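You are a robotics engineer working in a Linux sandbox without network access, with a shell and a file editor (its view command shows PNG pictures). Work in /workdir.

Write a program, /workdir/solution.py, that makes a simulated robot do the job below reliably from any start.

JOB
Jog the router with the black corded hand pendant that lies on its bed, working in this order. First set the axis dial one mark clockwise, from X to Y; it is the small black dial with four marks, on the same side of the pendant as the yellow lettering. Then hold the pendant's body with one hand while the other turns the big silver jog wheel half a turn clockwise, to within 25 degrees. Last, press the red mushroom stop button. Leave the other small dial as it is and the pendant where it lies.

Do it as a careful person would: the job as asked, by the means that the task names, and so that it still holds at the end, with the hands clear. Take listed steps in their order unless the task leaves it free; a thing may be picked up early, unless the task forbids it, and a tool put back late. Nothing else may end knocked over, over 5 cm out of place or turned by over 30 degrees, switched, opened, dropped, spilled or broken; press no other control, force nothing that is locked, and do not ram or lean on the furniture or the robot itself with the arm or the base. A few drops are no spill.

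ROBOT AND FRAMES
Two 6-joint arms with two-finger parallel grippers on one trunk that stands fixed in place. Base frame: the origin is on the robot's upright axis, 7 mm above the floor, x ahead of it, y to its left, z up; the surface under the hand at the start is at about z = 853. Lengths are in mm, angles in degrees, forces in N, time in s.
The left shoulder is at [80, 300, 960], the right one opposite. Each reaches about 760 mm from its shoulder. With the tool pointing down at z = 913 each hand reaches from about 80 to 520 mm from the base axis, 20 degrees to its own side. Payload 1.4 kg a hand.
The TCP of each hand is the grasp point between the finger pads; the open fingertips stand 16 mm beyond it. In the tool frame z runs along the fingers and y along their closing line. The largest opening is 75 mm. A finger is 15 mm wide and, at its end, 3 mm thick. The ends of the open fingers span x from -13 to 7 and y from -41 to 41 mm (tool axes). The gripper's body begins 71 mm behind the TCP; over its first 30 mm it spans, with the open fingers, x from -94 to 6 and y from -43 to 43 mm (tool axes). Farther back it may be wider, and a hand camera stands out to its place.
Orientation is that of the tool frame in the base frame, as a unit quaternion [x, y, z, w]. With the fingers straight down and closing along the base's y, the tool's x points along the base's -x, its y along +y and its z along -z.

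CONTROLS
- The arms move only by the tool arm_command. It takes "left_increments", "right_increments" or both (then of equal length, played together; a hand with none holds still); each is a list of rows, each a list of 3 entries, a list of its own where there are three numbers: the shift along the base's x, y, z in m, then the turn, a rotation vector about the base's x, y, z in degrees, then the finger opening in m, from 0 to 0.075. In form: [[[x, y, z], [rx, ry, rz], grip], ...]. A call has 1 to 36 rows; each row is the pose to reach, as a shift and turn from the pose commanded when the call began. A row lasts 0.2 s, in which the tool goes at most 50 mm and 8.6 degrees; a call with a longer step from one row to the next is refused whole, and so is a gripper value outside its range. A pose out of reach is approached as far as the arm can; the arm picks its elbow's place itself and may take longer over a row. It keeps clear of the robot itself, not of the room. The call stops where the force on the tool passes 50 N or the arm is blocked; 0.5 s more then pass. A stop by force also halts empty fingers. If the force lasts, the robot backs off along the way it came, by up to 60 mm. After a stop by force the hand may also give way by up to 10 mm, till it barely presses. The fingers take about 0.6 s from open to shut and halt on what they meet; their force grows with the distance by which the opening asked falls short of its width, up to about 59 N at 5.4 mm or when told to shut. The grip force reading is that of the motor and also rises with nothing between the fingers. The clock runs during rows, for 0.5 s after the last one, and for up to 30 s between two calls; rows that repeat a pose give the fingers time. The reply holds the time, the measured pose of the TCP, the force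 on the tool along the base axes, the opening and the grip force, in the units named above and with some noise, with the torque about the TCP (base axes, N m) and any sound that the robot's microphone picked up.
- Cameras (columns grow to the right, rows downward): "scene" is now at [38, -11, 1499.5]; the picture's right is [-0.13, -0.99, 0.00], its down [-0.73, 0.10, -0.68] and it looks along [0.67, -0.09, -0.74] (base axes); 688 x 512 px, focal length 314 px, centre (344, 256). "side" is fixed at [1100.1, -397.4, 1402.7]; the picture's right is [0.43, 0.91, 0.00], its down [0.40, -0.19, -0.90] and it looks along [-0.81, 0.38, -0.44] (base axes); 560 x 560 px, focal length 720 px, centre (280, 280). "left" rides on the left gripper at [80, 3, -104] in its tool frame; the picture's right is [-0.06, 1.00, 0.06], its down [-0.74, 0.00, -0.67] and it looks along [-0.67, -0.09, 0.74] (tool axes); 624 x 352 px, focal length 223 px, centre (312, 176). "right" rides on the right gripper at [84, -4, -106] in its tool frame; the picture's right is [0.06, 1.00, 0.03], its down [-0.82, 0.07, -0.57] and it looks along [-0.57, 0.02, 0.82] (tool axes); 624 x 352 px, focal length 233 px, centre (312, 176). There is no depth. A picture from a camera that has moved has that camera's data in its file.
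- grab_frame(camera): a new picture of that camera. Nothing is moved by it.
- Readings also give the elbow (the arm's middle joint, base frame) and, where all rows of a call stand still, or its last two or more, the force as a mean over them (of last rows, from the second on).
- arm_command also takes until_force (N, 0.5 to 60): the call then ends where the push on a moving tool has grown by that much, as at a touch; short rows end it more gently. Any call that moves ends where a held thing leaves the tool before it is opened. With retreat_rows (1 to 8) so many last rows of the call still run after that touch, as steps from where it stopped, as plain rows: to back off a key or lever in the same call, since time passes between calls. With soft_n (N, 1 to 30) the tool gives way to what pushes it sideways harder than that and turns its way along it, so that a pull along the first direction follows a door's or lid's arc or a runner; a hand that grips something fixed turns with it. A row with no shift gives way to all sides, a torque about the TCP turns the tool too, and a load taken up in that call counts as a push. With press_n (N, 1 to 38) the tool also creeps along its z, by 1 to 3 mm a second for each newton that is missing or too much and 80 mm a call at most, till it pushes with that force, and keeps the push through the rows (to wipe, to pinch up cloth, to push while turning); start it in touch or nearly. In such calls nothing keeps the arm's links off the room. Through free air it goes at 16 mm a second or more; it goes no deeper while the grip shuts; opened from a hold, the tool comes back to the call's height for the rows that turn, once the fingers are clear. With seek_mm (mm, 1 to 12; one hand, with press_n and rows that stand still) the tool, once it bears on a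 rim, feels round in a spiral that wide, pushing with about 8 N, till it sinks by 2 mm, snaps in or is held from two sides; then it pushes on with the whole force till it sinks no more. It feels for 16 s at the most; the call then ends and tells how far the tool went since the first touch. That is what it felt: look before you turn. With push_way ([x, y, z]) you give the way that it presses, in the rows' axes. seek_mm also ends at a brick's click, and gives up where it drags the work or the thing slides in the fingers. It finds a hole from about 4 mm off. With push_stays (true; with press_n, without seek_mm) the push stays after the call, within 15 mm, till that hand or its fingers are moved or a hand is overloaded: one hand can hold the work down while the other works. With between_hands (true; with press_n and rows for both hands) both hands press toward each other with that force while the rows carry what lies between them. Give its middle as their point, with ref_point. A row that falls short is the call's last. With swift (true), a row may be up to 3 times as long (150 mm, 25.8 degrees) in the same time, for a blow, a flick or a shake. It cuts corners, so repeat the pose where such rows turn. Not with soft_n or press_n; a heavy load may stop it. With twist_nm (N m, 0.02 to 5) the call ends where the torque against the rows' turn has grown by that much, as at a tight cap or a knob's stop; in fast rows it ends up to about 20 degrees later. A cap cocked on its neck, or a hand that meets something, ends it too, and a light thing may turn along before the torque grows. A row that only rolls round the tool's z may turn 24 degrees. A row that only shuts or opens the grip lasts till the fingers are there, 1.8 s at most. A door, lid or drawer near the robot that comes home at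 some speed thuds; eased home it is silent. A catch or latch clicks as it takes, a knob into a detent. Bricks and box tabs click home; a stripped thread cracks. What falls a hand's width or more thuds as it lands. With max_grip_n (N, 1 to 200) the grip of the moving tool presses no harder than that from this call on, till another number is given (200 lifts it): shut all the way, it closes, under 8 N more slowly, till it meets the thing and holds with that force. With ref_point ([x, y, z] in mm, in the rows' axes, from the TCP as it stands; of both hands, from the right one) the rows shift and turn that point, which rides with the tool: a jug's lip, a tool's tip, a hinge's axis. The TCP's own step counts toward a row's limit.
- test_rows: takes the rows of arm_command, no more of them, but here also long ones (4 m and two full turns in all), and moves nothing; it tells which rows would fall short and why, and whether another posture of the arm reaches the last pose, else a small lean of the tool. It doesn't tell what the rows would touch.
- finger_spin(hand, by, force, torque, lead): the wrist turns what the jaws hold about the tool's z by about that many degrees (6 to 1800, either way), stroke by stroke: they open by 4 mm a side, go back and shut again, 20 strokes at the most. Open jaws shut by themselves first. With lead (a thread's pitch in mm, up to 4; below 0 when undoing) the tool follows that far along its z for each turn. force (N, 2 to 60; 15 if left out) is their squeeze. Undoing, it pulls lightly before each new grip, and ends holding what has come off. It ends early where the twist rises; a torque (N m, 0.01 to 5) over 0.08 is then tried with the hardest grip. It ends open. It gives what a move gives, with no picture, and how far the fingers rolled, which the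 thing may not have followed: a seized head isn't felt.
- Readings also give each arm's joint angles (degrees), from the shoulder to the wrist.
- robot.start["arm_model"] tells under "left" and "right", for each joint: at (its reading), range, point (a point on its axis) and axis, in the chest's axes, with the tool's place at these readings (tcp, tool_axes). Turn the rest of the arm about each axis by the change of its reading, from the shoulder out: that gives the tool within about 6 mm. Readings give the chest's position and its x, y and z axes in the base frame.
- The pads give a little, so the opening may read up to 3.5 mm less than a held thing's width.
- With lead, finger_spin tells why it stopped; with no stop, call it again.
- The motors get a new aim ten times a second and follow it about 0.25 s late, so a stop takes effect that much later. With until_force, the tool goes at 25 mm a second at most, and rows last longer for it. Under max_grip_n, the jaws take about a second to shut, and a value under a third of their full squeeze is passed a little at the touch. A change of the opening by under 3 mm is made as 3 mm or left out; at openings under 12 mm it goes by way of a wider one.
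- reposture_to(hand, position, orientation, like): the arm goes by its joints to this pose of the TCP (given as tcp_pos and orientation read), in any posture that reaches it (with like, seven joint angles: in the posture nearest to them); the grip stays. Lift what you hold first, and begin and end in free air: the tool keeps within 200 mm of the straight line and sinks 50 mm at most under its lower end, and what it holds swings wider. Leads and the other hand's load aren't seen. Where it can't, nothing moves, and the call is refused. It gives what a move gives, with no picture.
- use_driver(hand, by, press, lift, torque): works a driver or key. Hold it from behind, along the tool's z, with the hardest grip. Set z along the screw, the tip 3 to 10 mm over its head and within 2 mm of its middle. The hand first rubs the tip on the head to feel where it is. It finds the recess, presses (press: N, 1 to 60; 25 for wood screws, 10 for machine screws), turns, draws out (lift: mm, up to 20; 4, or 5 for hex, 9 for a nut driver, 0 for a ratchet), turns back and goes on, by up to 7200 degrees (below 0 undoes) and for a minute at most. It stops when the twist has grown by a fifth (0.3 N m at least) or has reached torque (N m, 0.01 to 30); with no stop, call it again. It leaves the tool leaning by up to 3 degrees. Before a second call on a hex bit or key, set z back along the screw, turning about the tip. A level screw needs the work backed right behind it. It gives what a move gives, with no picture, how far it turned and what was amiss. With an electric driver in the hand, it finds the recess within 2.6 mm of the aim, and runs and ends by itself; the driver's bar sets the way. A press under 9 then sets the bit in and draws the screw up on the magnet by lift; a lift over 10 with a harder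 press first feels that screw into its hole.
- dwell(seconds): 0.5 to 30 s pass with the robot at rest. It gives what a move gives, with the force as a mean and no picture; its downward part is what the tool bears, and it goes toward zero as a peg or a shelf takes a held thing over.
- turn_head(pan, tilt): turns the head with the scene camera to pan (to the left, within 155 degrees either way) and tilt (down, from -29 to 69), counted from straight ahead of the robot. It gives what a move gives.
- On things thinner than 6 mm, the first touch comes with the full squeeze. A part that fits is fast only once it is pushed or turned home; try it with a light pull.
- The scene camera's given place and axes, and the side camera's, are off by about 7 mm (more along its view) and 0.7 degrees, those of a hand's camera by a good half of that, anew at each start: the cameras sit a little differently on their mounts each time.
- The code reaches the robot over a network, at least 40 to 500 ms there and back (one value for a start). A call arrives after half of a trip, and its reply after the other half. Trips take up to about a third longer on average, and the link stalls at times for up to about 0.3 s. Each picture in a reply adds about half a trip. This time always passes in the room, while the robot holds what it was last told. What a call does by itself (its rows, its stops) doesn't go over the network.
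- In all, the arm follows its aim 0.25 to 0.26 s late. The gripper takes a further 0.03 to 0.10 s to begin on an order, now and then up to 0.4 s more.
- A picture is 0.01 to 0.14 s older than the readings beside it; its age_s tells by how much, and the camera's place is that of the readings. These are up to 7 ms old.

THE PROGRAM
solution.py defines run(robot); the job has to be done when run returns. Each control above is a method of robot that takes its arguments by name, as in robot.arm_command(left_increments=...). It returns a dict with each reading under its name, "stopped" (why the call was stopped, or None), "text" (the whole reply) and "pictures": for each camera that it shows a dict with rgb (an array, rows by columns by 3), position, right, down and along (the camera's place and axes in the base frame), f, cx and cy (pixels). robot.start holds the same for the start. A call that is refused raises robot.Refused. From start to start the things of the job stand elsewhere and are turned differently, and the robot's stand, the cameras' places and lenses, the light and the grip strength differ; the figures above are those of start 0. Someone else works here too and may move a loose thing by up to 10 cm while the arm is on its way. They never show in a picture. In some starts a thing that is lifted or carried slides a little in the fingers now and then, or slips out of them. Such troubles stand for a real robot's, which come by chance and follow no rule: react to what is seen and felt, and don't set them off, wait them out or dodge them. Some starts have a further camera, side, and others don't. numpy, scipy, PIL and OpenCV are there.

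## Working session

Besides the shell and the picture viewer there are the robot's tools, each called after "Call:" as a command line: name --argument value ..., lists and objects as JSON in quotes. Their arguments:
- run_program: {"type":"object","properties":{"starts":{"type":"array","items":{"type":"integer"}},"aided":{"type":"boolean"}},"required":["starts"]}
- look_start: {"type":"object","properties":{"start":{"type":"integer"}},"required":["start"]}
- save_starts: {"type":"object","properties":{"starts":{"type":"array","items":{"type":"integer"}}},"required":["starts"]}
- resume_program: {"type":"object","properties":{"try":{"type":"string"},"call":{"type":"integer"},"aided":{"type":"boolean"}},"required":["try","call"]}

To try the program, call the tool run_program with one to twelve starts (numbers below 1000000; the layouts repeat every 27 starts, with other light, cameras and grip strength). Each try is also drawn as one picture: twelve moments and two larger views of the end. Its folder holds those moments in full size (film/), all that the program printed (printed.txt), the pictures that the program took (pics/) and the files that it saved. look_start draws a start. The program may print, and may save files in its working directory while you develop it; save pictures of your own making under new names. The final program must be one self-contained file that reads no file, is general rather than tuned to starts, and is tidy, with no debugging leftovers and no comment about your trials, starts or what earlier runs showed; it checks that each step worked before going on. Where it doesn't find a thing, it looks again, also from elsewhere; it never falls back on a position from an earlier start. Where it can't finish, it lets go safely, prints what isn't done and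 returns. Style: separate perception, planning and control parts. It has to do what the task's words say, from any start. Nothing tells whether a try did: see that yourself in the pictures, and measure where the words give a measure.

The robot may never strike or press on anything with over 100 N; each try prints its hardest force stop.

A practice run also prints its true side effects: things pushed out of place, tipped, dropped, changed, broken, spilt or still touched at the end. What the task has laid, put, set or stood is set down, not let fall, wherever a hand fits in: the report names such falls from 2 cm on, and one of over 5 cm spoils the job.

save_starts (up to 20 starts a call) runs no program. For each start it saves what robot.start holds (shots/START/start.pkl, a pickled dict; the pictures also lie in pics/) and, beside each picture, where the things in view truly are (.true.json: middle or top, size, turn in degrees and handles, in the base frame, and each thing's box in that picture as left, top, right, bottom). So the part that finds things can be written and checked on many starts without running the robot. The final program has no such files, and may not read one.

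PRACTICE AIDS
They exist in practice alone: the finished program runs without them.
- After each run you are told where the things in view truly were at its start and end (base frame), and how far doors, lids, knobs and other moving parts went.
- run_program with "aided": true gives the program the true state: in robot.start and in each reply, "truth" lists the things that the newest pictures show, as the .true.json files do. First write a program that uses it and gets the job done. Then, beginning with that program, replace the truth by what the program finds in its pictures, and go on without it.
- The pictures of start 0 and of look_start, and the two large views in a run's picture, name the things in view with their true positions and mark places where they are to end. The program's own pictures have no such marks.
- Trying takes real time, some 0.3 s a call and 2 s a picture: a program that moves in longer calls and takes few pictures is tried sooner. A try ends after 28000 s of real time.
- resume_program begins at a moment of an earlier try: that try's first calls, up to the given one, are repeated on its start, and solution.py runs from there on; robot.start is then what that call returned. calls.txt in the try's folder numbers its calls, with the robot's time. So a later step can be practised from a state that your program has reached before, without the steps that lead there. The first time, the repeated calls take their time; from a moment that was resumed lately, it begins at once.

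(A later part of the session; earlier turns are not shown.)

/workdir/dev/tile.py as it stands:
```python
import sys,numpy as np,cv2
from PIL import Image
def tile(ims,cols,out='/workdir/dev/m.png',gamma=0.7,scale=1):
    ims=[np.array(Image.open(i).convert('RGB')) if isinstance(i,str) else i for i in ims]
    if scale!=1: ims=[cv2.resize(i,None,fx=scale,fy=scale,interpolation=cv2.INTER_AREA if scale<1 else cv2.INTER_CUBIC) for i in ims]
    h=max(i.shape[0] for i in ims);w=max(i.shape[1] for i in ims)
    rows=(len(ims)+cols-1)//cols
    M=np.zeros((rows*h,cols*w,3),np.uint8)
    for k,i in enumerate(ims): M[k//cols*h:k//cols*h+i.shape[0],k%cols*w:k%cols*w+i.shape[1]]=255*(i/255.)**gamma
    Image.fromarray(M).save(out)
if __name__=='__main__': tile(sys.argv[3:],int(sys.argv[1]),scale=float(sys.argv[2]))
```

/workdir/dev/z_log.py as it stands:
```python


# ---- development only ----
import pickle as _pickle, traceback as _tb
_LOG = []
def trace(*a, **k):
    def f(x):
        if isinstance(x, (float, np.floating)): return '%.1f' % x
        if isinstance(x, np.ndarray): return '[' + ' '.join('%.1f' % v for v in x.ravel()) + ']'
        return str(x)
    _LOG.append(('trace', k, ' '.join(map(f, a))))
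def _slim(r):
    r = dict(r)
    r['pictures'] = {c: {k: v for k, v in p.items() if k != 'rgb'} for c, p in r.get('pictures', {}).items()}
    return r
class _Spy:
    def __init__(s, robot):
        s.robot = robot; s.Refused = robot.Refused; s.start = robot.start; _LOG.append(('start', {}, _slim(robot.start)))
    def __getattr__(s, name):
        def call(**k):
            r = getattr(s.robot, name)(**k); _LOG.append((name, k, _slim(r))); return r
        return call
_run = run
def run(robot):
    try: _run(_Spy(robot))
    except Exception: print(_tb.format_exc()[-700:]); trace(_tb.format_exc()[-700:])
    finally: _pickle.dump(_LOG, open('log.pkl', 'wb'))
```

```bash
cd /workdir; cat src/d_control.py; cat dev/build.py dev/show.py
```

```text
# ======================================================================================
# Control
# ======================================================================================

STROKE_YIELD = 0.98  # the share of a hand's swing that is not lost to the give of wrist and pads


def eased(count):
    """Fractions of a move that begins and ends gently."""
    return (1 - np.cos(np.linspace(0, np.pi, int(count) + 2)[1:])) / 2


class Arm:
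    """One arm with its gripper and camera. Its goals are poses in the pendant's frame.

    The readings are off by an amount that changes slowly with the posture, so each arm keeps its
    own idea of where the pendant lies: the pose that agrees with its readings and its camera.
    """
    SLACK = np.array([0.08, 0.65, 0.35, 0.1, 0.35, 0.3])  # how far friction holds a joint back
    STIFFNESS = np.array([1400, 1400, 1400, 190, 190, 190])  # N mm a degree

    def __init__(self, robot, side):
        self.robot, self.side = robot, side
        self.kinematics = Kinematics(robot.start, side)
        self.opening, self.load, self.clicks = FULL_OPENING, 0, 0
        self.pendant, self.model, self.obstacles = None, SOLIDS, []
        self.read(robot.start)
        self.aim, self.lead = self.joints, np.zeros(6)
        self.rest = self.kinematics.joints(shift([0, 0, 130]) @ turn(Y_AXIS, -15, self.pose[:3, 3]) @ self.pose)
        self.picture = Picture(robot.start["pictures"][side])
        self.mount = find_fingers(self.picture, inverse(self.picture.pose) @ self.pose, self.width).pose
        self.camera = inverse(self.mount)[:3, 3]

    def read(self, reply):
        rotation = Rotation.from_quat(reply[self.side + "_orientation"]).as_matrix()
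        self.reply, self.pose = reply, make_pose(rotation, reply[self.side + "_tcp_pos"])
        self.joints, self.width = self.kinematics.joints(self.pose), reply[self.side + "_opening"]

    def place(self):
        """The hand's pose in the pendant's frame."""
        return inverse(self.pendant) @ self.pose

    def miss(self, goal):
        """The way that the fingertips still have to go, in the base's axes."""
        return apply(self.pendant @ goal, TIP_CORNER) - apply(self.pose, TIP_CORNER)

    def above(self, goal, height):
        """The pose to which the shoulder alone raises this one."""
        return inverse(self.pendant) @ self.kinematics.raised(self.pendant @ goal, height)

    def play(self, aims, **options):
        """Sends aims for the joints to the robot, as rows of tool poses."""
        tool, path = self.kinematics.tool, [self.aim]
        for aim in aims:
            before, after = tool(path[-1]), tool(aim)
            parts = max(norm((after - before)[:3, 3]) / 45, norm(rotation_between(before, after)) / 8)
            path.extend(np.linspace(path[-1], aim, int(parts) + 2)[1:])
        poses, self.aim = tool(np.array(path + path[-1:])), path[-1]
        for first in range(0, len(poses) - 1, 36):
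            rows = [[((pose - poses[first])[:3, 3] / 1000).tolist(), rotation_between(poses[first], pose).tolist(),
                     self.opening / 1000] for pose in poses[first + 1:first + 37]]
            self.read(self.robot.arm_command(**{self.side + "_increments": rows}, **options))
            self.clicks += "click" in str(self.reply.get("heard"))
            if self.reply["stopped"]:
                self.aim, self.lead = self.joints, np.zeros(6)
                raise Setback(f"the {self.side} arm was stopped: {self.reply['stopped']}")

    def follow(self, path, drift):
        """Moves through joint angles, aiming each joint ahead for its friction and for the load.

        A final error under drift is taken for the arm's own; a larger one means a touch.
        """
        aims = []
        for joints, step in zip(path, np.diff([self.joints, *path], axis=0)):
            self.lead = np.clip(self.lead + 12 * step, -self.SLACK, self.SLACK)
            aims.append(joints + self.lead + self.load * self.kinematics.levers(joints) / self.STIFFNESS)
        self.play(aims)
        if norm((self.kinematics.tool(path[-1]) - self.pose)[:3, 3]) < drift:
            self.aim = self.joints + self.lead

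    def glide(self, joints):
        """Goes through free air, evenly in all joints."""
        pose = self.kinematics.tool(joints)
        size = max(norm((pose - self.pose)[:3, 3]) / 24, norm(rotation_between(self.pose, pose)) / 4.5)
        self.follow(self.joints + np.outer(eased(size + 1), joints - self.joints), np.inf)

    def park(self):
        if np.abs(self.joints - self.rest).max() > 5:
            self.glide(self.rest)

    def travel(self, goal):
        if not np.isfinite(self.kinematics.strain(self.pendant @ goal, leeway=10)):
            raise Setback(f"the {self.side} arm cannot reach far enough")
        self.glide(self.kinematics.joints(self.pendant @ goal))
        trace("travel", self.side, self.miss(goal))

    def nudge(self, offset):
        """Shifts the fingertips a short way with the elbow still, which keeps the move exact."""
        moving, change = [0, 1, 3], np.zeros(6)
        for _ in range(2):
            change[moving] = np.linalg.solve(self.kinematics.tip_slopes(self.joints + change / 2)[moving].T, offset)
        self.follow(self.joints + np.outer(eased(norm(offset) / 5), change), 7)

    def swing(self, centre, angle, goal=None):
        """Turns the hand clockwise about an upright axis; a free hand can be eased onto a goal."""
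        shares, start = eased(abs(angle) / 3), self.place()
        poses = turn(Z_AXIS, -angle * shares, centre) @ start
        if goal is not None:
            rest = inverse(poses[-1]) @ goal
            poses = (poses @ shift(np.outer(shares, rest[:3, 3]))
                     @ twist(np.outer(shares, rotation_between(np.eye(4), rest))))
        self.follow(self.kinematics.joints(self.pendant @ poses), 0 if goal is None else 7)
        trace("swing", angle, self.miss(poses[-1]), rotation_between(self.place(), poses[-1]), self.width, self.joints[2])
        return -rotation_between(start, self.place())[2]

    def bear_down(self, force, posture):
        """Aims each joint past a posture by what it takes to press straight down."""
        levers = self.kinematics.levers(posture)
        self.load, self.lead = force, np.clip(levers / 100, -1, 1) * self.SLACK
        self.play(np.linspace(self.aim, posture + self.lead + force * levers / self.STIFFNESS, 5)[1:])

    def relax(self):
        """Takes off the load and whatever else the arm is pushing against."""
        self.load, self.lead = 0, np.zeros(6)
        self.play(np.linspace(self.aim, self.joints, 5)[1:])

    def set_jaws(self, opening, force=200):
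        self.opening = opening
        self.play([self.aim] * (3 if opening else 5), max_grip_n=force)

    def holds(self, grasp):
        if grasp.width:
            return -4 < self.width - grasp.width < 6
        return norm(self.miss(grasp.pose)) < 12

    def grip(self, grasp, force):
        self.set_jaws(0, force)
        trace("grip", self.side, grasp.width, self.width)
        if not self.holds(grasp):
            raise Setback(f"the {self.side} fingers met {self.width} mm, not {grasp.width:.0f} mm")

    def withdraw(self):
        """Lets go and rises clear of the controls."""
        if self.load:
            self.relax()
        if self.opening < self.width - 2:
            self.set_jaws(min(self.width + 10, FULL_OPENING))
        for _ in range(3):
            lowest = min(tip_height(self.place()), apply(self.place(), self.camera)[2] - 15)
            if lowest < CRANK_TOP + 5:
                self.follow(np.linspace(self.joints, self.kinematics.joints(
                    self.kinematics.raised(self.pose, CRANK_TOP + 20 - lowest)), 10)[1:], 7)

    def view(self):
        """The newest picture, the pendant's pose in it, and the solids that may hide its parts."""
        pose = self.mount @ inverse(self.place())
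        return self.picture, pose, hand_solids(self.mount, self.width) + [apply(pose, solid) for solid in self.obstacles]

    def look(self, close=False):
        """Finds the pendant in a new picture. A close look only corrects a recent finding."""
        self.picture = Picture(self.robot.grab_frame(camera=self.side)["pictures"][self.side])
        focus = np.clip(apply(self.place(), PAD), [-20, -60, 30], [20, 90, 60])
        for rough, least_support in ((False, 0.42),) if close else ((False, 0.68), (True, 0.52)):
            fit = track_pendant(*self.view(), focus, rough, self.model)
            trace("look", self.side, "close" if close else "rough" if rough else "fine", fit.support * 100, fit.count, fit.doubt,
                  self.pendant[:3, :3] @ (apply(inverse(self.view()[1]) @ fit.pose, focus) - focus),
                  rotation_between(np.eye(4), inverse(self.view()[1]) @ fit.pose), fit=fit.pose, guess=self.view()[1], focus=focus, solids=self.view()[2], mount=self.mount)
            if fit.support > least_support and fit.count > 60 and fit.doubt < 1.8:
                self.pendant = self.pose @ inverse(self.mount) @ fit.pose
                return True
        return False

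    def look_from(self, goal, opening=FULL_OPENING):
        self.opening = opening
        self.travel(goal)
        if not self.look():
            raise Setback(f"the {self.side} camera does not find the pendant where it was")

    def home_in(self, goal, across, upward):
        """Nudges the fingertips to a goal until a picture shows them within these tolerances."""
        for _ in range(6):
            self.nudge(self.miss(goal))
            self.look(close=True)
            miss = self.miss(goal)
            trace("home", self.side, miss, miss @ self.pose[:3, 1])
            if abs(miss @ self.pose[:3, 1]) < across and norm(miss[:2]) < across + 1 and abs(miss[2]) < upward:
                return
        if norm(miss) > 5:
            raise Setback(f"the {self.side} hand stays {norm(miss):.0f} mm off its place")

    def reach(self, grasp, entry):
        """Brings the hand down onto a grasp, lined up from entry mm above it."""
        trace("REACH", self.side, grasp.width, grasp.cost, np.degrees(np.arccos(-grasp.pose[2, 2])), self.kinematics.joints(self.pendant @ grasp.pose), grasp=grasp.pose)
        self.opening = grasp.opening
        self.travel(self.above(grasp.pose, max(CRANK_TOP + 12 - tip_height(grasp.pose), 30)))
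        self.look()
        self.home_in(self.above(grasp.pose, entry), 1 if grasp.width == BODY_WIDTH else 2, 4)
        self.home_in(grasp.pose, 2, 2)


def best(grasps, what):
    if not grasps:
        raise Setback(f"no hand can reach {what}")
    return grasps[0]


class Job:
    """The three steps, each checked before the next. Any of them can be taken up again."""

    def __init__(self, robot):
        self.robot = robot
        self.arms = {side: Arm(robot, side) for side in ("left", "right")}
        self.planner = Planner(self.arms)
        self.bed_z = self.arms["left"].pose[2, 3] - 30  # roughly: the hands start just over the bed
        self.dial, self.wheel, self.grasp = MARK_X, 0, None

    def search(self):
        """Roughly where the pendant lies, by the head's camera or else by the side camera."""
        for gaze in (None, (0, 48), (25, 45), (-25, 45), (0, 60)):
            if gaze:
                self.robot.turn_head(pan=gaze[0], tilt=gaze[1])
            for camera in [name for name in ("scene", "side") if name in self.robot.start["pictures"]]:
                pendant = find_pendant(Picture(self.robot.grab_frame(camera=camera)["pictures"][camera]), self.bed_z)
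                if pendant is not None:
                    return pendant
        raise Setback("no camera shows the pendant")

    def locate(self):
        """Finds the pendant afresh and has each hand take a look at it."""
        for arm in self.arms.values():
            arm.park()
        pendant = self.search()
        for arm in self.arms.values():
            arm.pendant = pendant
            arm.look_from(self.planner.viewpoint(arm, PANEL_Z * Z_AXIS, 220, headroom=35))
            arm.park()

    def approach(self, plan, what):
        """Takes the best hand near its grasp, and has it choose again from what it sees there."""
        grasp = best(plan(), what)
        arm = self.arms[grasp.side]
        focus = np.clip(apply(grasp.pose, PAD), [0, -48, 45], [0, 60, 45])
        arm.look_from(self.planner.viewpoint(arm, focus, 190, headroom=25, grasp=grasp, hold=grasp.hold))
        self.grasp = best(similar(plan(), grasp), what)
        return arm, self.grasp

    def check_dial(self, arm):
        """Reads the axis dial by one hand's camera or, failing that, by the other's."""
        scores = 0
        for arm in sorted(self.arms.values(), key=lambda other: other is not arm):
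            arm.look_from(self.planner.viewpoint(arm, AXIS_DIAL + BLADE_TOP * Z_AXIS, 150))
            scores = scores + pointer_scores(*arm.view())
            trace("DIAL", self.dial, scores)
            arm.park()
            if np.diff(np.sort(scores))[-1] > 2.5:
                self.dial = DIAL_MARKS[scores.argmax()]
                return

    def set_dial(self):
        for load in (2, 6, 10):
            if self.dial == MARK_Y:
                return
            arm, grasp = self.approach(lambda: self.planner.dial_grasps(self.dial), "the axis dial")
            arm.reach(grasp, 15)
            arm.grip(grasp, 25)
            arm.bear_down(load, arm.joints)
            way, clicks, start, lay = np.sign(MARK_Y - self.dial), arm.clicks, arm.place(), arm.pendant
            for angle in (12, 18, 5, 5):
                arm.swing(AXIS_DIAL, way * angle)
                arm.look(close=True) or arm.look()
                turned, dragged = -rotation_between(start, arm.place())[2], -rotation_between(lay, arm.pendant)[2]
                trace("dial", turned, dragged)
                if arm.clicks > clicks:
                    self.dial += way * DIAL_STEP
                    break
                if abs(dragged) > 9:
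                    arm.swing(AXIS_DIAL, -turned - dragged)
                    break
            arm.withdraw()
            self.check_dial(arm)
        if self.dial != MARK_Y:
            raise Setback("the axis dial does not go to Y")

    def take_hold(self):
        """Holds the housing so that the other hand has room at the wheel."""
        arm, hold = self.approach(lambda: [grip.hold for grip in self.planner.wheel_grips(self.planner.hold_grasps())],
                                  "the housing while the other turns the wheel")
        arm.reach(hold, 22 if hold.width else 8)
        if hold.width:
            arm.grip(hold, 25)
        arm.bear_down(1 if hold.width else 5, arm.joints)
        arm.look(close=True)
        return arm, hold._replace(pose=arm.place())

    def check_wheel(self, arm, hold):
        """Reads the wheel's crank pin from two sides."""
        scores = 0
        for aside in (-20, 20):
            arm.look_from(self.planner.viewpoint(arm, WHEEL + WHEEL_TOP * Z_AXIS, 150, aside=aside, hold=hold))
            scores = scores + crank_scores(*arm.view())
            trace("WHEEL", self.wheel, WHEEL_SETTINGS[scores.argmax()], scores.max(), scores.max() - scores[np.abs(wrap(WHEEL_SETTINGS - WHEEL_SETTINGS[scores.argmax()])) > 20].max())
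        surprise = wrap(WHEEL_SETTINGS - self.wheel)
        self.wheel += surprise[np.argmax(scores - np.minimum((surprise / 12) ** 2, 1.5))]

    def turn_wheel(self):
        holder, hold = self.take_hold()
        for arm in self.arms.values():
            arm.obstacles = [] if arm is holder else hand_solids(hold.pose, holder.width)
        for _ in range(4):
            arm, grip = self.approach(lambda: self.planner.wheel_grips([hold]), "the wheel")
            if self.wheel > HALF_TURN:
                grip = grip._replace(pose=turn(Z_AXIS, -grip.stroke, WHEEL) @ grip.pose)
            arm.reach(grip, 15)
            while True:
                arm.grip(grip, 15)
                holder.read(arm.reply)
                if not holder.holds(hold):
                    self.grasp = hold
                    raise Setback("the housing slipped from the hand that held it")
                angle = arm.swing(WHEEL, np.clip((HALF_TURN - self.wheel) / STROKE_YIELD, -grip.stroke, grip.stroke))
                self.wheel += STROKE_YIELD * angle
                arm.set_jaws(grip.opening)
                arm.look(close=True)
                if abs(HALF_TURN - self.wheel) < 6:
                    break
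                arm.home_in(turn(Z_AXIS, -angle, WHEEL) @ shift(3 * Z_AXIS) @ grip.pose, 6, 4)
                arm.swing(WHEEL, -angle, shift(3 * Z_AXIS) @ grip.pose)
                arm.look(close=True)
                arm.home_in(grip.pose, 2.5, 2.5)
            arm.withdraw()
            self.check_wheel(arm, hold)
            if abs(HALF_TURN - self.wheel) < 11:
                return
        raise Setback(f"the wheel stands at {self.wheel:.0f} degrees")

    def press_stop(self):
        arm, push = self.approach(self.planner.stop_pushes, "the stop button")
        arm.reach(push, 8)
        clicks, posture = arm.clicks, arm.kinematics.joints(arm.kinematics.raised(arm.pose, -5))
        for force in (2, 5, 9, 14, 20, 27, 35):
            arm.bear_down(force, posture)
            trace("press", force, arm.miss(push.pose), arm.joints - posture, arm.reply[arm.side + "_force"], arm.robot.grab_frame(camera=arm.side) and "")
            if arm.clicks > clicks:
                break
        arm.withdraw()
        arm.look_from(self.planner.viewpoint(arm, STOP_BUTTON + PANEL_Z * Z_AXIS, 170))
        if not stop_is_down(*arm.view()):
            raise Setback("the stop button does not stay down")

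    def clear_hands(self):
        """Takes both hands away, the one that holds the housing last."""
        for arm in sorted(self.arms.values(), key=lambda arm: not arm.obstacles):
            for _ in range(3):
                try:
                    if arm.pendant is not None:
                        arm.withdraw()
                    arm.park()
                    break
                except (Setback, self.robot.Refused) as trouble:
                    print(f"While letting go: {trouble}")
            arm.obstacles = []

    def attempt(self, step):
        """Does a step; after a setback it lets go, looks again and starts the step over."""
        for count in range(5):
            try:
                self.grasp = None
                if count or self.arms["left"].pendant is None:
                    self.locate()
                step()
                return True
            except (Setback, self.robot.Refused) as trouble:
                print(f"Setback: {trouble}")
                trace("SETBACK", trouble)
                if self.grasp:
                    self.planner.failures.append(self.grasp)
            finally:
                self.clear_hands()
        return False


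def run(robot):
    job = Job(robot)
    steps = [(job.set_dial, "axis dial to Y"), (job.turn_wheel, "half turn of the wheel"),
             (job.press_stop, "stop button")]
    for index, (step, _) in enumerate(steps):
        if not job.attempt(step):
            print("Not done: " + ", ".join(name for _, name in steps[index:]))
            return
    print(f"Done: axis dial at Y, wheel turned by {job.wheel:.0f} degrees, stop button pressed.")
import glob,sys,ast
# build.py dev [extra files] | final
mode=sys.argv[1];files=sorted(glob.glob('/workdir/src/[a-z]_*.py'))
src='\n\n\n'.join(open(f).read().strip('\n') for f in files+sys.argv[2:])+'\n'
if mode=='dev': src+=open('/workdir/dev/z_log.py').read()
else:
    lines=src.split('\n');drop=set()
    for n in ast.walk(ast.parse(src)):
        if isinstance(n,ast.Expr) and isinstance(n.value,ast.Call) and getattr(n.value.func,'id','')=='trace': drop|=set(range(n.lineno-1,n.end_lineno))
    src='\n'.join(l for i,l in enumerate(lines) if i not in drop)
compile(src,'s','exec');open('/workdir/solution.py','w').write(src);print(mode,src.count('\n'),'lines')
from lib import *
# show.py RUN [regex] [from to]
L=load(sys.argv[1],False);pat=sys.argv[2] if len(sys.argv)>2 else '.';lo,hi=(map(int,sys.argv[3:5]) if len(sys.argv)>3 else (0,9999));i=-1;last=None;known=None
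for n,k,r in L:
    out=None
    if n=='trace': out='  '+r
    else:
        i+=1
        if n=='arm_command':
            h='left' if 'left_increments' in k else 'right'
            odd=[l for l in r['text'].split('\n') if not re.match(r'(t:|left_|right_|chest|head|truth|(left|right) joints allow)',l)]
            out=f"cmd {h[0]} t{r['t']} n{len(k[h+'_increments'])} F{np.round(r.get(h+'_mean force',r[h+'_force'])).astype(int)} Mz{r[h+'_moment'][2]} w{r[h+'_opening']} g{r[h+'_grasp_force']} "+('ODD '+' '.join(odd)[:200] if odd else '')
        elif r.get('truth') and r['pictures']:
            s=state(r['truth'])
            if s!=last: out='TRUE '+str(s).replace('.0','')
            last=s
    if out and lo<=i<=hi and re.search(pat,out): print(i,out)
```

```bash
cd /workdir/dev; cat lib.py z_log.py pics.py; ls ../runs | tail -20; python3 show.py 008_start3 'ODD|TRUE|REACH|grip|dial|DIAL|WHEEL|SETB|stop|swing' | cut -c1-220
```

```text
import glob,pickle,json,time,sys
for f in sorted(glob.glob('/workdir/src/[a-z]_*.py')): exec(compile(open(f).read(),f,'exec'))
np.set_printoptions(suppress=True,linewidth=200,precision=1)
def start(s): return pickle.load(open(f'/workdir/shots/{s}/start.pkl','rb'))
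def things(s): return json.load(open(f'/workdir/shots/{s}/pics/000_scene.true.json'))['things']
def true_pose(T):
    p=[t for t in T if t['name']=='jog pendant'][0]
    return shift(np.array(p['centre'])-[0,0,19])@turn(Z_AXIS,p['yaw'])@shift([0,-7.4,0])
def desc(g,K,P):
    q=K[g.side].joints(P@g.pose)
    return f"{g.side[0]} w{g.width:.0f} c{g.cost:.1f} t{np.degrees(np.arccos(-g.pose[2,2])):.0f} b{wrap(heading(g.pose[:3,1])-90):.0f} l{np.degrees(np.arcsin(g.pose[2,1])):.0f} e{q[2]:.0f}"
from tile import tile
def draw(pic,pose,obst=(),s=1.3,size=(300,200),extra=None,focus=(0,0,38.),label=''):
    c=pic.project(apply(pose,focus));o=np.clip(c-np.array(size)/2,0,pic.size-size)
    im=cv2.warpAffine(pic.rgb.astype(np.uint8),np.array([[s,0,-s*o[0]],[0,s,-s*o[1]]],float),(int(size[0]*s),int(size[1]*s)),flags=cv2.INTER_CUBIC)
    for q in pic.project(apply(pose,pendant_edges(pic,pose,obst).points)): cv2.circle(im,tuple(np.round((q-o)*s).astype(int).tolist()),0 if s<1.2 else 1,(0,255,0),-1)
    if extra is not None:
        for q in pic.project(apply(pose,extra)): cv2.circle(im,tuple(np.round((q-o)*s).astype(int).tolist()),1,(0,255,255),-1)
    cv2.putText(im,label,(3,im.shape[0]-5),0,.5,(0,255,255),1)
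    return im
def toolpose(r,h): return make_pose(Rotation.from_quat(r[h+'_orientation']).as_matrix(),r[h+'_tcp_pos'])
import os,re
from PIL import Image
def trace(*a,**k): pass
def load(run,rgb=True):
    d=sorted(glob.glob(f'/workdir/runs/*{run}'))[-1];L=pickle.load(open(d+'/log.pkl','rb'))
    if rgb:
        files={c:sorted(glob.glob(f'{d}/pics/*_{c}.png'),key=lambda f:int(os.path.basename(f).split('_')[0])) for c in('left','right','scene','side')}
        for n,k,r in L:
            if n!='trace':
                for c,p in r['pictures'].items(): p['file']=files[c].pop(0)
    return L
def pict(p): return Picture(dict(p,rgb=np.array(Image.open(p['file']).convert('RGB'))))
def state(T):
    t={x['name']:x for x in T};g=lambda n,k:t.get(n,{}).get(k)
    return (g('jog pendant','centre'),g('jog pendant','yaw'),g('jog pendant','tilt'),g('axis selector dial','now'),g('step selector dial','now'),g('jog wheel','now'),g('emergency stop button','now'))
def looks(pattern):
    """accepted-or-not looks with truth: dicts run,i,p,fit,solids,support,count,dial,wheel,stop,kind"""
    out=[]
    for d in sorted(x for p in pattern.split(',') for x in glob.glob(f'/workdir/runs/{p}')):
        if not os.path.exists(d+'/log.pkl'): continue
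        L=load(os.path.basename(d));i=-1;cur=[-15,0,0];last={};w={}
        for n,k,r in L:
            if n=='trace':
                if 'fit' in k:
                    t=r.split();last[i]=dict(k,run=os.path.basename(d),i=i,p=p,kind=t[2],side=t[1],support=float(t[3]),count=int(t[4]),doubt=float(t[5]),dial=cur[0],wheel=cur[1],stop=cur[2],seen=seen,eye=inverse(k['fit'])[:3,3],reply=reply)
            else:
                i+=1
                if n=='arm_command': reply=r
                if r['pictures']:
                    p=list(r['pictures'].values())[0];s=state(r.get('truth',[]));s=(s[3],s[5],s[6]);seen=[x is not None for x in s];cur=[c if x is None else x for c,x in zip(cur,s)]
        out+=last.values()
    return out
def elev(l,c): v=l['eye']-c;return np.degrees(np.arctan2(v[2],norm(v[:2])))
def billboard(l,c,half=32,n=130,label=''):
    pic=pict(l['p']);v=unit(l['eye']-c);u=unit(np.cross(Z_AXIS,v));w=np.cross(v,u);a=np.linspace(-half,half,n)
    q=pic.project(apply(l['fit'],(c+a[None,:,None]*u-a[:,None,None]*w).reshape(-1,3))).reshape(n,n,2).astype(np.float32)
    im=cv2.remap(pic.rgb.astype(np.uint8),q,None,cv2.INTER_CUBIC);cv2.putText(im,label,(2,n-3),0,.35,(0,255,0),1);return im


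# ---- development only ----
import pickle as _pickle, traceback as _tb
_LOG = []
def trace(*a, **k):
    def f(x):
        if isinstance(x, (float, np.floating)): return '%.1f' % x
        if isinstance(x, np.ndarray): return '[' + ' '.join('%.1f' % v for v in x.ravel()) + ']'
        return str(x)
    _LOG.append(('trace', k, ' '.join(map(f, a))))
def _slim(r):
    r = dict(r)
    r['pictures'] = {c: {k: v for k, v in p.items() if k != 'rgb'} for c, p in r.get('pictures', {}).items()}
    return r
class _Spy:
    def __init__(s, robot):
        s.robot = robot; s.Refused = robot.Refused; s.start = robot.start; _LOG.append(('start', {}, _slim(robot.start)))
    def __getattr__(s, name):
        def call(**k):
            r = getattr(s.robot, name)(**k); _LOG.append((name, k, _slim(r))); return r
        return call
_run = run
def run(robot):
    try: _run(_Spy(robot))
    except Exception: print(_tb.format_exc()[-700:]); trace(_tb.format_exc()[-700:])
    finally: _pickle.dump(_LOG, open('log.pkl', 'wb'))
from lib import *
# pics.py RUN cols scale W H call...   (draws the last fit of each picture)
L=load(sys.argv[1]);cols=int(sys.argv[2]);s=float(sys.argv[3]);size=(int(sys.argv[4]),int(sys.argv[5]));want=[int(x) for x in sys.argv[6:]];i=-1;P={}
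for n,k,r in L:
    if n=='trace':
        if 'fit' in k and i in P: P[i][1]=k
    else:
        i+=1
        if r.get('truth') and any(t['name']=='jog pendant' for t in r['truth']): TP=true_pose(r['truth'])
        if r['pictures']: P[i]=[list(r['pictures'].values())[0],None,globals().get('TP')]
ims=[]
for i in want:
    p,k,TP=P[abs(i)];pic=pict(p)
    if k and i>0: ims.append(draw(pic,k['fit'],k['solids'],s,size,extra=np.vstack([apply(inverse(k['fit']),x) for x in k['solids'][1:]]),label=str(i)))
    else:
        z=1 if k else 3
        c=pic.project(apply(k['fit'] if k else inverse(pic.pose)@TP,(0,0,45)));sz=np.array(size)/z;o=np.clip(c-sz/2,0,pic.size-sz);S=s*z
        ims.append(cv2.warpAffine(pic.rgb.astype(np.uint8),np.array([[S,0,-S*o[0]],[0,S,-S*o[1]]],float),(int(size[0]*s),int(size[1]*s)),flags=cv2.INTER_CUBIC))
        cv2.putText(ims[-1],str(i),(3,12),0,.45,(0,255,255),1)
tile(ims,cols)
003_start22
004_start2
005_start11
005_start14
005_start4
006_start2
007_start0
007_start17
007_start22
007_start8
008_start0
008_start1
008_start22
008_start24
008_start3
0 TRUE ([636, -105, 871], -113, 0, -15, 0, -0, 0)
11   REACH right 19.0 7.1 48.0 [14.5 54.7 33.4 47.4 -25.7 -30.7]
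20   grip right 19.0 21.7
22   swing 12.0 [2.5 1.1 -1.6] [0.6 -0.5 -0.6] 20.6 44.5
23 TRUE ([636, -105, 871], -113, 0, -14.3, -0, -0, 0)
23   dial 11.1 0.3
24 cmd r t49.4 n8 F[0 0 0] Mz-0.11 w8.3 g25.9 ODD heard: click stopped in row 8 (right hand): the held thing left the tool; the commanded pose is now the measured one
24   SETBACK the right arm was stopped: stopped in row 8 (right hand): the held thing left the tool; the commanded pose is now the measured one
29 TRUE ([638, -105, 871], -112, 0, -45, 0, 0, 0)
37   REACH right 7.0 9.4 49.1 [19.9 45.8 51.4 30.7 4.3 16.4]
50   grip right 7.0 9.8
52   swing 12.0 [0.8 -0.1 -0.8] [-0.1 0.8 -0.5] 9.6 50.0
53 TRUE ([639, -104, 871], -114, 0, -17.6, -0, -0, 0)
53   dial 9.8 1.7
54 cmd r t108.7 n8 F[-4 -2  2] Mz0.12 w9.4 g31.2 ODD heard: click
54   swing 18.0 [1.0 -1.2 -0.3] [0.3 1.2 -1.2] 9.4 38.8
55 TRUE ([639, -104, 871], -114, 0, -1, -0, -0, 0)
55   dial 26.2 2.2
60   DIAL 15.0 [0.3 7.8 7.5 1.1]
63   DIAL 15.0 [1.4 14.8 8.7 2.9]
66   REACH right 19.0 10.1 48.0 [14.7 56.0 31.0 48.2 -25.2 -29.9]
77   grip right 19.0 21.7
79   swing 12.0 [1.9 -0.4 -1.8] [0.1 0.1 -0.8] 21.8 41.9
80 TRUE ([639, -104, 871], -114, 0, 10, -0, -0, 0)
80   dial 10.9 0.3
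81 cmd r t162.1 n8 F[4 0 8] Mz0.13 w21.8 g24.2 ODD heard: click
81   swing 18.0 [1.7 -0.2 -1.1] [0.3 0.3 -0.8] 21.8 48.2
82 TRUE ([639, -104, 871], -114, 0, 27.2, -0, -0, 0)
82   dial 28.4 -0.1
87 TRUE ([639, -103, 871], -114, 0, 27.2, -0, -0, 0)
87   DIAL 15.0 [0.1 0.8 9.1 7.0]
90   DIAL 15.0 [1.3 1.6 16.1 13.7]
93   REACH right 0 20.4 44.0 [12.6 46.6 49.6 44.8 -26.7 -37.3]
107   REACH left 46.4 25.2 64.0 [-32.7 46.7 61.6 8.2 13.6 3.9]
114   grip left 46.4 45.8
115   swing 30.0 [2.2 -1.0 0.2] [0.5 -0.4 0.5] 45.8 37.7
117 TRUE ([639, -103, 871], -113, 0, 27.2, -0, 29.9, 0)
120   swing -30.5 [1.9 -1.5 7.5] [0.9 0.3 0.0] 70.9 60.3
126   grip left 46.4 46.1
127   swing 30.0 [0.4 -1.4 1.0] [0.7 -0.1 -0.2] 46.1 36.8
129 TRUE ([639, -103, 871], -113, 0, 27.2, -0, 58.6, 0)
132   swing -29.8 [1.7 -0.2 0.8] [0.4 0.4 0.2] 70.1 60.4
138   grip left 46.4 46.2
139   swing 30.0 [1.1 -0.7 0.4] [0.2 -0.0 0.2] 46.2 37.4
141 TRUE ([639, -103, 871], -113, 0, 27.2, -0, 88.2, 0)
144   swing -30.2 [1.5 -1.0 8.5] [0.8 -0.2 -0.1] 70.2 60.2
154   grip left 46.4 45.4
155   swing 30.0 [0.5 -1.5 0.7] [0.7 -0.3 -0.8] 45.4 38.2
157 TRUE ([638, -103, 871], -113, 0, 27.2, -0, 119, 0)
169   SETBACK the left hand stays 13 mm off its place
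183   REACH right 0 20.8 60.0 [8.9 40.4 69.5 18.2 -39.7 -32.6]
195   REACH left 46.4 28.1 64.0 [-34.2 45.9 63.2 6.8 7.2 0.9]
210   grip left 46.4 45.7
211   swing 30.0 [1.3 -0.3 0.0] [0.4 -0.1 0.8] 45.6 46.7
213 TRUE ([638, -103, 871], -113, 0, 27.2, -0, 149.4, 0)
216   swing -30.8 [-1.6 -2.6 5.5] [0.7 0.1 -0.2] 70.6 60.6
220   grip left 46.4 46.0
221   swing 30.0 [1.0 -2.2 1.2] [0.7 -0.4 -0.4] 46.0 43.2
223 TRUE ([638, -102, 871], -113, 0, 27.2, -0, 179.2, 0)
227   WHEEL 176.4 0.0 0.0 0.0
229   WHEEL 176.4 30.0 13.4 1.4
236   REACH right 0 4.4 56.0 [16.6 45.9 51.3 23.3 0.4 -3.2]
243 cmd r t464.0 n5 F[-2  0  3] Mz-0.03 w0.0 g40.2 ODD heard: click
244 TRUE ([638, -102, 871], -113, 0, 27.2, -0, 179.2, 4.5)
248   stop 80.9 65.7
```

```bash
cd /workdir/dev; python3 show.py 008_start3 . 10 25 | cut -c1-200; echo; python3 show.py 008_start24 'ODD|TRUE|REACH|grip|dial|DIAL|WHEEL|SETB|stop|swing' | cut -c1-220;  python3 show.py 008_start22 'ODD|TRUE|REACH|grip|dial|DIAL|SETB|swing' 0 40| cut -c1-220; python3 show.py 008_start1 'ODD|TRUE|REACH|grip|dial|DIAL|SETB|swing' 0 60| cut -c1-220; python3 pics.py 008_start3 3 3 200 150 19 -19 -23
```

```text
10 cmd r t28.1 n17 F[-4  0  0] Mz-0.07 w75.0 g0.2 
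10   travel right [1.7 2.7 0.3]
11   look right fine 93.1 260 0.5 [2.1 -2.1 -5.7] [1.3 0.2 -0.2]
11   REACH right 19.0 7.1 48.0 [14.5 54.7 33.4 47.4 -25.7 -30.7]
12 cmd r t31.1 n6 F[-8 -3 -1] Mz0.07 w33.7 g0.1 
12   travel right [-1.0 -0.8 -1.9]
13   look right fine 84.8 268 0.2 [-1.1 1.3 0.4] [-0.1 0.2 -0.3]
14 cmd r t33.9 n6 F[-8 -2 -2] Mz0.02 w33.7 g0.0 
15   look right close 80.3 292 0.2 [-2.2 1.4 -0.6] [-0.1 0.3 0.3]
15   home right [-3.1 1.2 -0.3] 3.2
16 cmd r t35.9 n2 F[-1  0 -2] Mz0.05 w33.7 g0.0 
17   look right close 81.0 290 0.2 [0.3 -0.4 1.6] [-0.0 0.2 0.2]
17   home right [-0.6 0.0 -0.2] 0.5
18 cmd r t38.3 n4 F[-7 -2  0] Mz0.02 w33.7 g0.3 
19   look right close 74.7 284 0.2 [-1.8 0.7 -1.1] [0.0 0.4 -0.3]
19   home right [-0.8 0.3 -0.6] 0.9
20 cmd r t41.8 n6 F[1 0 2] Mz0.03 w21.7 g21.2 
20   grip right 19.0 21.7
21 cmd r t43.7 n5 F[5 1 8] Mz-0.08 w21.7 g20.6 
22 cmd r t45.8 n6 F[5 1 4] Mz0.09 w20.6 g23.3 
22   swing 12.0 [2.5 1.1 -1.6] [0.6 -0.5 -0.6] 20.6 44.5
23 TRUE ([636, -105, 871], -113, 0, -14.3, -0, -0, 0)
23   look right close 75.2 289 0.2 [-0.3 -0.3 0.7] [-0.1 -0.3 -0.3]
23   dial 11.1 0.3
24 cmd r t49.4 n8 F[0 0 0] Mz-0.11 w8.3 g25.9 ODD heard: click stopped in row 8 (right hand): the held thing left the tool; the commanded pose is now the measured one
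24   SETBACK the right arm was stopped: stopped in row 8 (right hand): the held thing left the tool; the commanded pose is now the measured one
25 cmd r t51.2 n5 F[0 0 0] Mz-0.08 w8.3 g25.5 

0 TRUE ([683, 30, 878], 56, 0, -15, -0, -0, 0)
11   REACH right 19.0 3.9 64.0 [22.4 57.4 39.9 19.7 -27.0 -12.4]
26   grip right 19.0 21.9
28   swing 12.0 [0.3 -1.8 -0.8] [0.8 0.4 -1.0] 21.9 47.3
29 TRUE ([683, 30, 878], 56, 0, -4.4, -0, -0, 0)
29   dial 11.0 0.0
30 cmd r t44.3 n8 F[-7 -4  2] Mz0.01 w21.9 g20.8 ODD heard: click
30   swing 18.0 [0.4 -1.2 0.8] [0.3 -0.2 -0.3] 21.9 49.0
31 TRUE ([683, 30, 878], 56, 0, 13.2, -0, -0, 0)
31   dial 27.4 1.3
37 TRUE ([683, 30, 878], 56, 0, 14, 0, -0, 0)
37   DIAL 15.0 [2.9 4.5 9.0 8.0]
40   DIAL 15.0 [4.2 5.3 23.1 9.8]
43   REACH left 72.0 0.6 48.0 [-19.9 50.3 50.2 34.7 11.5 7.3]
49 TRUE ([683, 30, 878], 56, 0, 14.1, 0, -0, 0)
64   grip left 72.0 71.9
66 TRUE ([683, 30, 878], 56, 0, 14.2, -0, -0, 0)
68 TRUE ([683, 30, 878], 56, 0, 14.3, -0, -0, 0)
68   REACH right 46.4 19.5 66.0 [20.4 70.7 16.4 26.0 -18.4 -6.6]
70 TRUE ([683, 30, 878], 56, 0, 14.4, -0, -0, 0)
74 TRUE ([683, 30, 878], 56, 0, 14.5, -0, -0, 0)
79 cmd r t111.0 n6 F[0 0 0] Mz-0.02 w20.4 g0.2 ODD stopped in row 6 (right hand): the held thing left the tool; the commanded pose is now the measured one
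79   SETBACK the right arm was stopped: stopped in row 6 (right hand): the held thing left the tool; the commanded pose is now the measured one
88 TRUE ([689, 42, 878], 58, 0, 14.8, 0, -2.1, 0)
94   SETBACK no hand can reach the housing while the other turns the wheel
101   SETBACK no hand can reach the housing while the other turns the wheel
108   SETBACK no hand can reach the housing while the other turns the wheel
115   SETBACK no hand can reach the housing while the other turns the wheel
0 TRUE ([691, -17, 882], 11, 0, -15, 0, -0, 0)
11   REACH right 19.0 2.3 64.0 [22.8 49.4 52.8 8.8 -13.7 -6.7]
30   grip right 19.0 21.6
32   swing 12.0 [-0.1 -1.6 -1.6] [0.0 -0.0 -0.7] 21.6 57.1
33 TRUE ([692, -17, 882], 10, 0, -4.3, -0, -0, 0)
33   dial 10.3 0.9
34   swing 18.0 [1.0 -1.5 2.2] [-0.1 -0.6 -0.7] 21.6 52.8
35 TRUE ([692, -17, 882], 10, 0, 12.8, -0, -0, 0)
35   dial 27.3 1.3
36 cmd r t55.6 n3 F[-5 -4  1] Mz0.11 w21.6 g20.7 ODD heard: click
36   swing 5.0 [0.1 -0.8 0.4] [0.1 -0.5 -0.7] 21.6 49.3
37 TRUE ([692, -18, 882], 11, 0, 17.2, -0, -0, 0)
37   dial 31.4 1.5
0 TRUE ([668, 88, 878], 29, 0, -15, 0, 0, 0)
11   REACH left 19.0 3.0 64.2 [-31.5 52.9 44.4 32.9 -52.1 -42.2]
28   grip left 19.0 22.1
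30   swing 12.0 [-0.3 -1.3 -2.1] [-0.2 0.6 0.0] 21.9 61.7
31 TRUE ([667, 87, 878], 29, 0, -3.1, 0, 0, 0)
31   dial 11.7 0.3
32 cmd l t53.2 n8 F[ 3 -2  1] Mz0.11 w21.9 g23.3 ODD heard: click
32   swing 18.0 [-0.7 -1.3 -1.5] [-0.5 0.7 -0.4] 21.9 73.5
33 TRUE ([667, 87, 878], 29, 0, 14.7, 0, 0, 0)
33   dial 29.4 0.2
39 TRUE ([667, 87, 878], 29, 0, 15.1, -0, 0, 0)
39   DIAL 15.0 [0.5 1.2 10.8 3.0]
42   REACH left 72.0 0.9 52.0 [-7.1 52.0 45.2 42.5 39.7 42.0]
54 TRUE ([667, 87, 878], 29, 0, 15, -0, 0, 0)
```

View /workdir/dev/m.png

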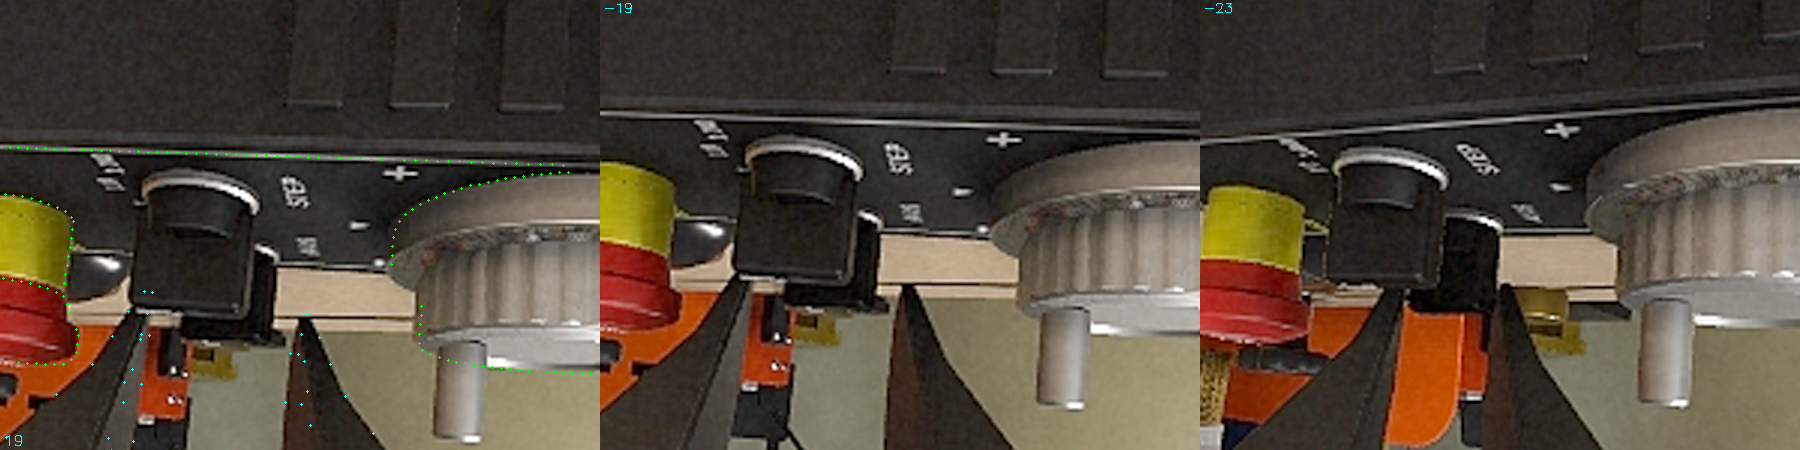

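```bash
cd /workdir/dev; python3 show.py 008_start24 . 43 81 | cut -c1-200; cat tplan.py; python3 pics.py 008_start24 3 2 300 170 68 72 78
```

```text
43   look left fine 86.5 149 0.8 [-2.4 1.2 -0.3] [0.7 0.0 0.6]
43   REACH left 72.0 0.6 48.0 [-19.9 50.3 50.2 34.7 11.5 7.3]
44 cmd l t73.9 n5 F[ 6 -1  2] Mz-0.09 w75.0 g0.1 
44   travel left [-0.4 -0.3 -0.7]
45   look left fine 81.2 165 0.4 [0.5 -0.2 1.1] [0.1 0.3 -0.4]
46 cmd l t77.0 n11 F[-2  2  1] Mz-0.04 w75.0 g0.0 
47   look left close 54.0 97 0.5 [2.9 0.6 1.7] [-0.1 -0.4 0.2]
47   home left [0.7 1.4 -2.7] 1.7
48 cmd l t78.3 n2 F[-6  3  1] Mz-0.02 w75.0 g0.0 
49 TRUE ([683, 30, 878], 56, 0, 14.1, 0, -0, 0)
49   look left close 60.4 103 0.4 [1.3 0.9 -0.2] [1.3 0.1 0.2]
49   home left [1.6 1.0 2.3] 1.6
50 cmd l t79.7 n2 F[ 4 -2 -1] Mz0.03 w75.0 g0.0 
51   look left close 80.0 108 0.4 [1.1 1.4 0.4] [0.8 0.0 0.1]
51   home left [1.6 1.0 1.9] 1.7
52 cmd l t81.0 n2 F[ 1  0 -2] Mz0.04 w75.0 g0.1 
53   look left close 80.3 107 0.3 [0.3 0.2 0.0] [0.4 -0.0 0.1]
53   home left [1.7 1.0 1.9] 1.6
54 cmd l t82.3 n2 F[ 1 -1 -2] Mz0.02 w75.0 g0.1 
55   look left close 81.1 111 0.3 [0.1 -0.1 0.1] [0.1 -0.1 -0.1]
55   home left [0.0 0.5 0.7] 0.4
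56 cmd l t84.5 n6 F[-1  0  1] Mz0.02 w75.0 g0.1 
57   look left close 57.1 65 0.5 [0.5 0.2 -0.5] [-0.8 0.2 0.1]
57   home left [-0.5 0.7 -6.2] 0.6
58 cmd l t86.0 n3 F[-4  1  0] Mz0.01 w75.0 g0.2 
59   look left close 57.9 57 0.4 [1.7 -0.1 -0.3] [0.6 0.0 0.1]
59   home left [-0.1 -0.3 3.4] -0.5
60 cmd l t87.3 n2 F[ 2 -1 -2] Mz0.0 w75.0 g0.0 
61   look left close 66.4 66 0.4 [1.4 -0.2 0.5] [0.5 0.1 0.0]
61   home left [1.7 -0.7 2.2] 0.2
62 cmd l t88.7 n2 F[-7  2 -2] Mz0.01 w75.0 g0.0 
63   look left close 67.8 71 0.5 [-0.6 -0.1 -0.2] [0.1 -0.2 0.1]
63   home left [-0.8 0.2 -1.5] -0.2
64 cmd l t91.0 n6 F[1 0 0] Mz0.04 w71.9 g23.2 
64   grip left 72.0 71.9
65 cmd l t92.5 n5 F[-4  1  2] Mz0.09 w71.9 g23.1 
66 TRUE ([683, 30, 878], 56, 0, 14.2, -0, -0, 0)
66   look left close 63.4 66 0.4 [-0.2 0.4 -0.9] [0.3 -0.0 0.1]
67 cmd r t96.7 n16 F[-6 -2 -2] Mz-0.04 w75.0 g0.1 
67   travel right [2.2 2.3 -0.3]
68 TRUE ([683, 30, 878], 56, 0, 14.3, -0, -0, 0)
68   look right fine 87.1 157 0.8 [-2.7 2.9 0.8] [-0.1 0.4 0.1]
68   REACH right 46.4 19.5 66.0 [20.4 70.7 16.4 26.0 -18.4 -6.6]
69 cmd r t99.2 n8 F[-1  0  1] Mz0.03 w70.0 g0.1 
69   travel right [-2.9 0.0 -4.4]
70 TRUE ([683, 30, 878], 56, 0, 14.4, -0, -0, 0)
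70   look right fine 70.7 103 0.6 [-3.4 -4.0 0.6] [-0.2 -2.2 -1.6]
71 cmd r t101.6 n7 F[5 1 0] Mz0.01 w70.0 g0.0 
72   look right close 63.2 100 0.6 [1.1 -1.4 1.0] [-0.2 0.4 -0.5]
72   home right [1.8 -1.3 19.1] -1.6
73 cmd r t103.6 n5 F[-3 -1 -2] Mz0.0 w70.0 g0.1 
74 TRUE ([683, 30, 878], 56, 0, 14.5, -0, -0, 0)
74   look right close 51.2 34 0.8 [0.2 -0.1 -1.5] [0.9 0.2 -0.0]
74   home right [-0.2 -0.9 -1.6] -0.6
75 cmd r t105.5 n5 F[-2 -1  1] Mz0.02 w70.0 g0.1 
76   look right close 61.2 96 0.7 [0.3 -1.2 -1.0] [0.1 0.2 0.3]
76   home right [-0.4 -1.1 2.2] -0.5
77 cmd r t106.9 n2 F[-2  0 -2] Mz-0.06 w70.0 g0.2 
78   look right close 65.3 95 0.7 [0.1 -0.1 1.1] [-0.1 0.1 -0.0]
78   home right [1.0 -0.5 -0.4] -1.0
79 cmd r t111.0 n6 F[0 0 0] Mz-0.02 w20.4 g0.2 ODD stopped in row 6 (right hand): the held thing left the tool; the commanded pose is now the measured one
79   SETBACK the right arm was stopped: stopped in row 6 (right hand): the held thing left the tool; the commanded pose is now the measured one
80 cmd r t113.6 n4 F[-2 -1  0] Mz-0.02 w29.9 g0.1 
81 cmd r t116.2 n10 F[9 3 0] Mz-0.02 w29.9 g0.1 
from lib import *
from types import SimpleNamespace as NS
st=start(0);K={h:Kinematics(st,h) for h in('left','right')};dx=float(sys.argv[1])
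for s in (map(int,sys.argv[2:]) if sys.argv[2:] else range(27)):
    P=shift([dx,0,0])@true_pose(things(s));t=time.time()
    pl=Planner({h:NS(side=h,kinematics=K[h],camera=np.array([84,0,-106.]),pendant=P) for h in K})
    d=pl.dial_grasps(-15);w=pl.wheel_grips(pl.hold_grasps());e=pl.stop_pushes()
    print(s,'D',desc(d[0],K,P) if d else None,'| H',' '.join(map(str,(desc(w[0].hold,K,P),apply(w[0].hold.pose,TIP_CORNER)[:2].round(),'|',desc(w[0],K,P),w[0].stroke))) if w else None,'S',round(e[0].cost,1) if e else None,round(time.time()-t,1))
```

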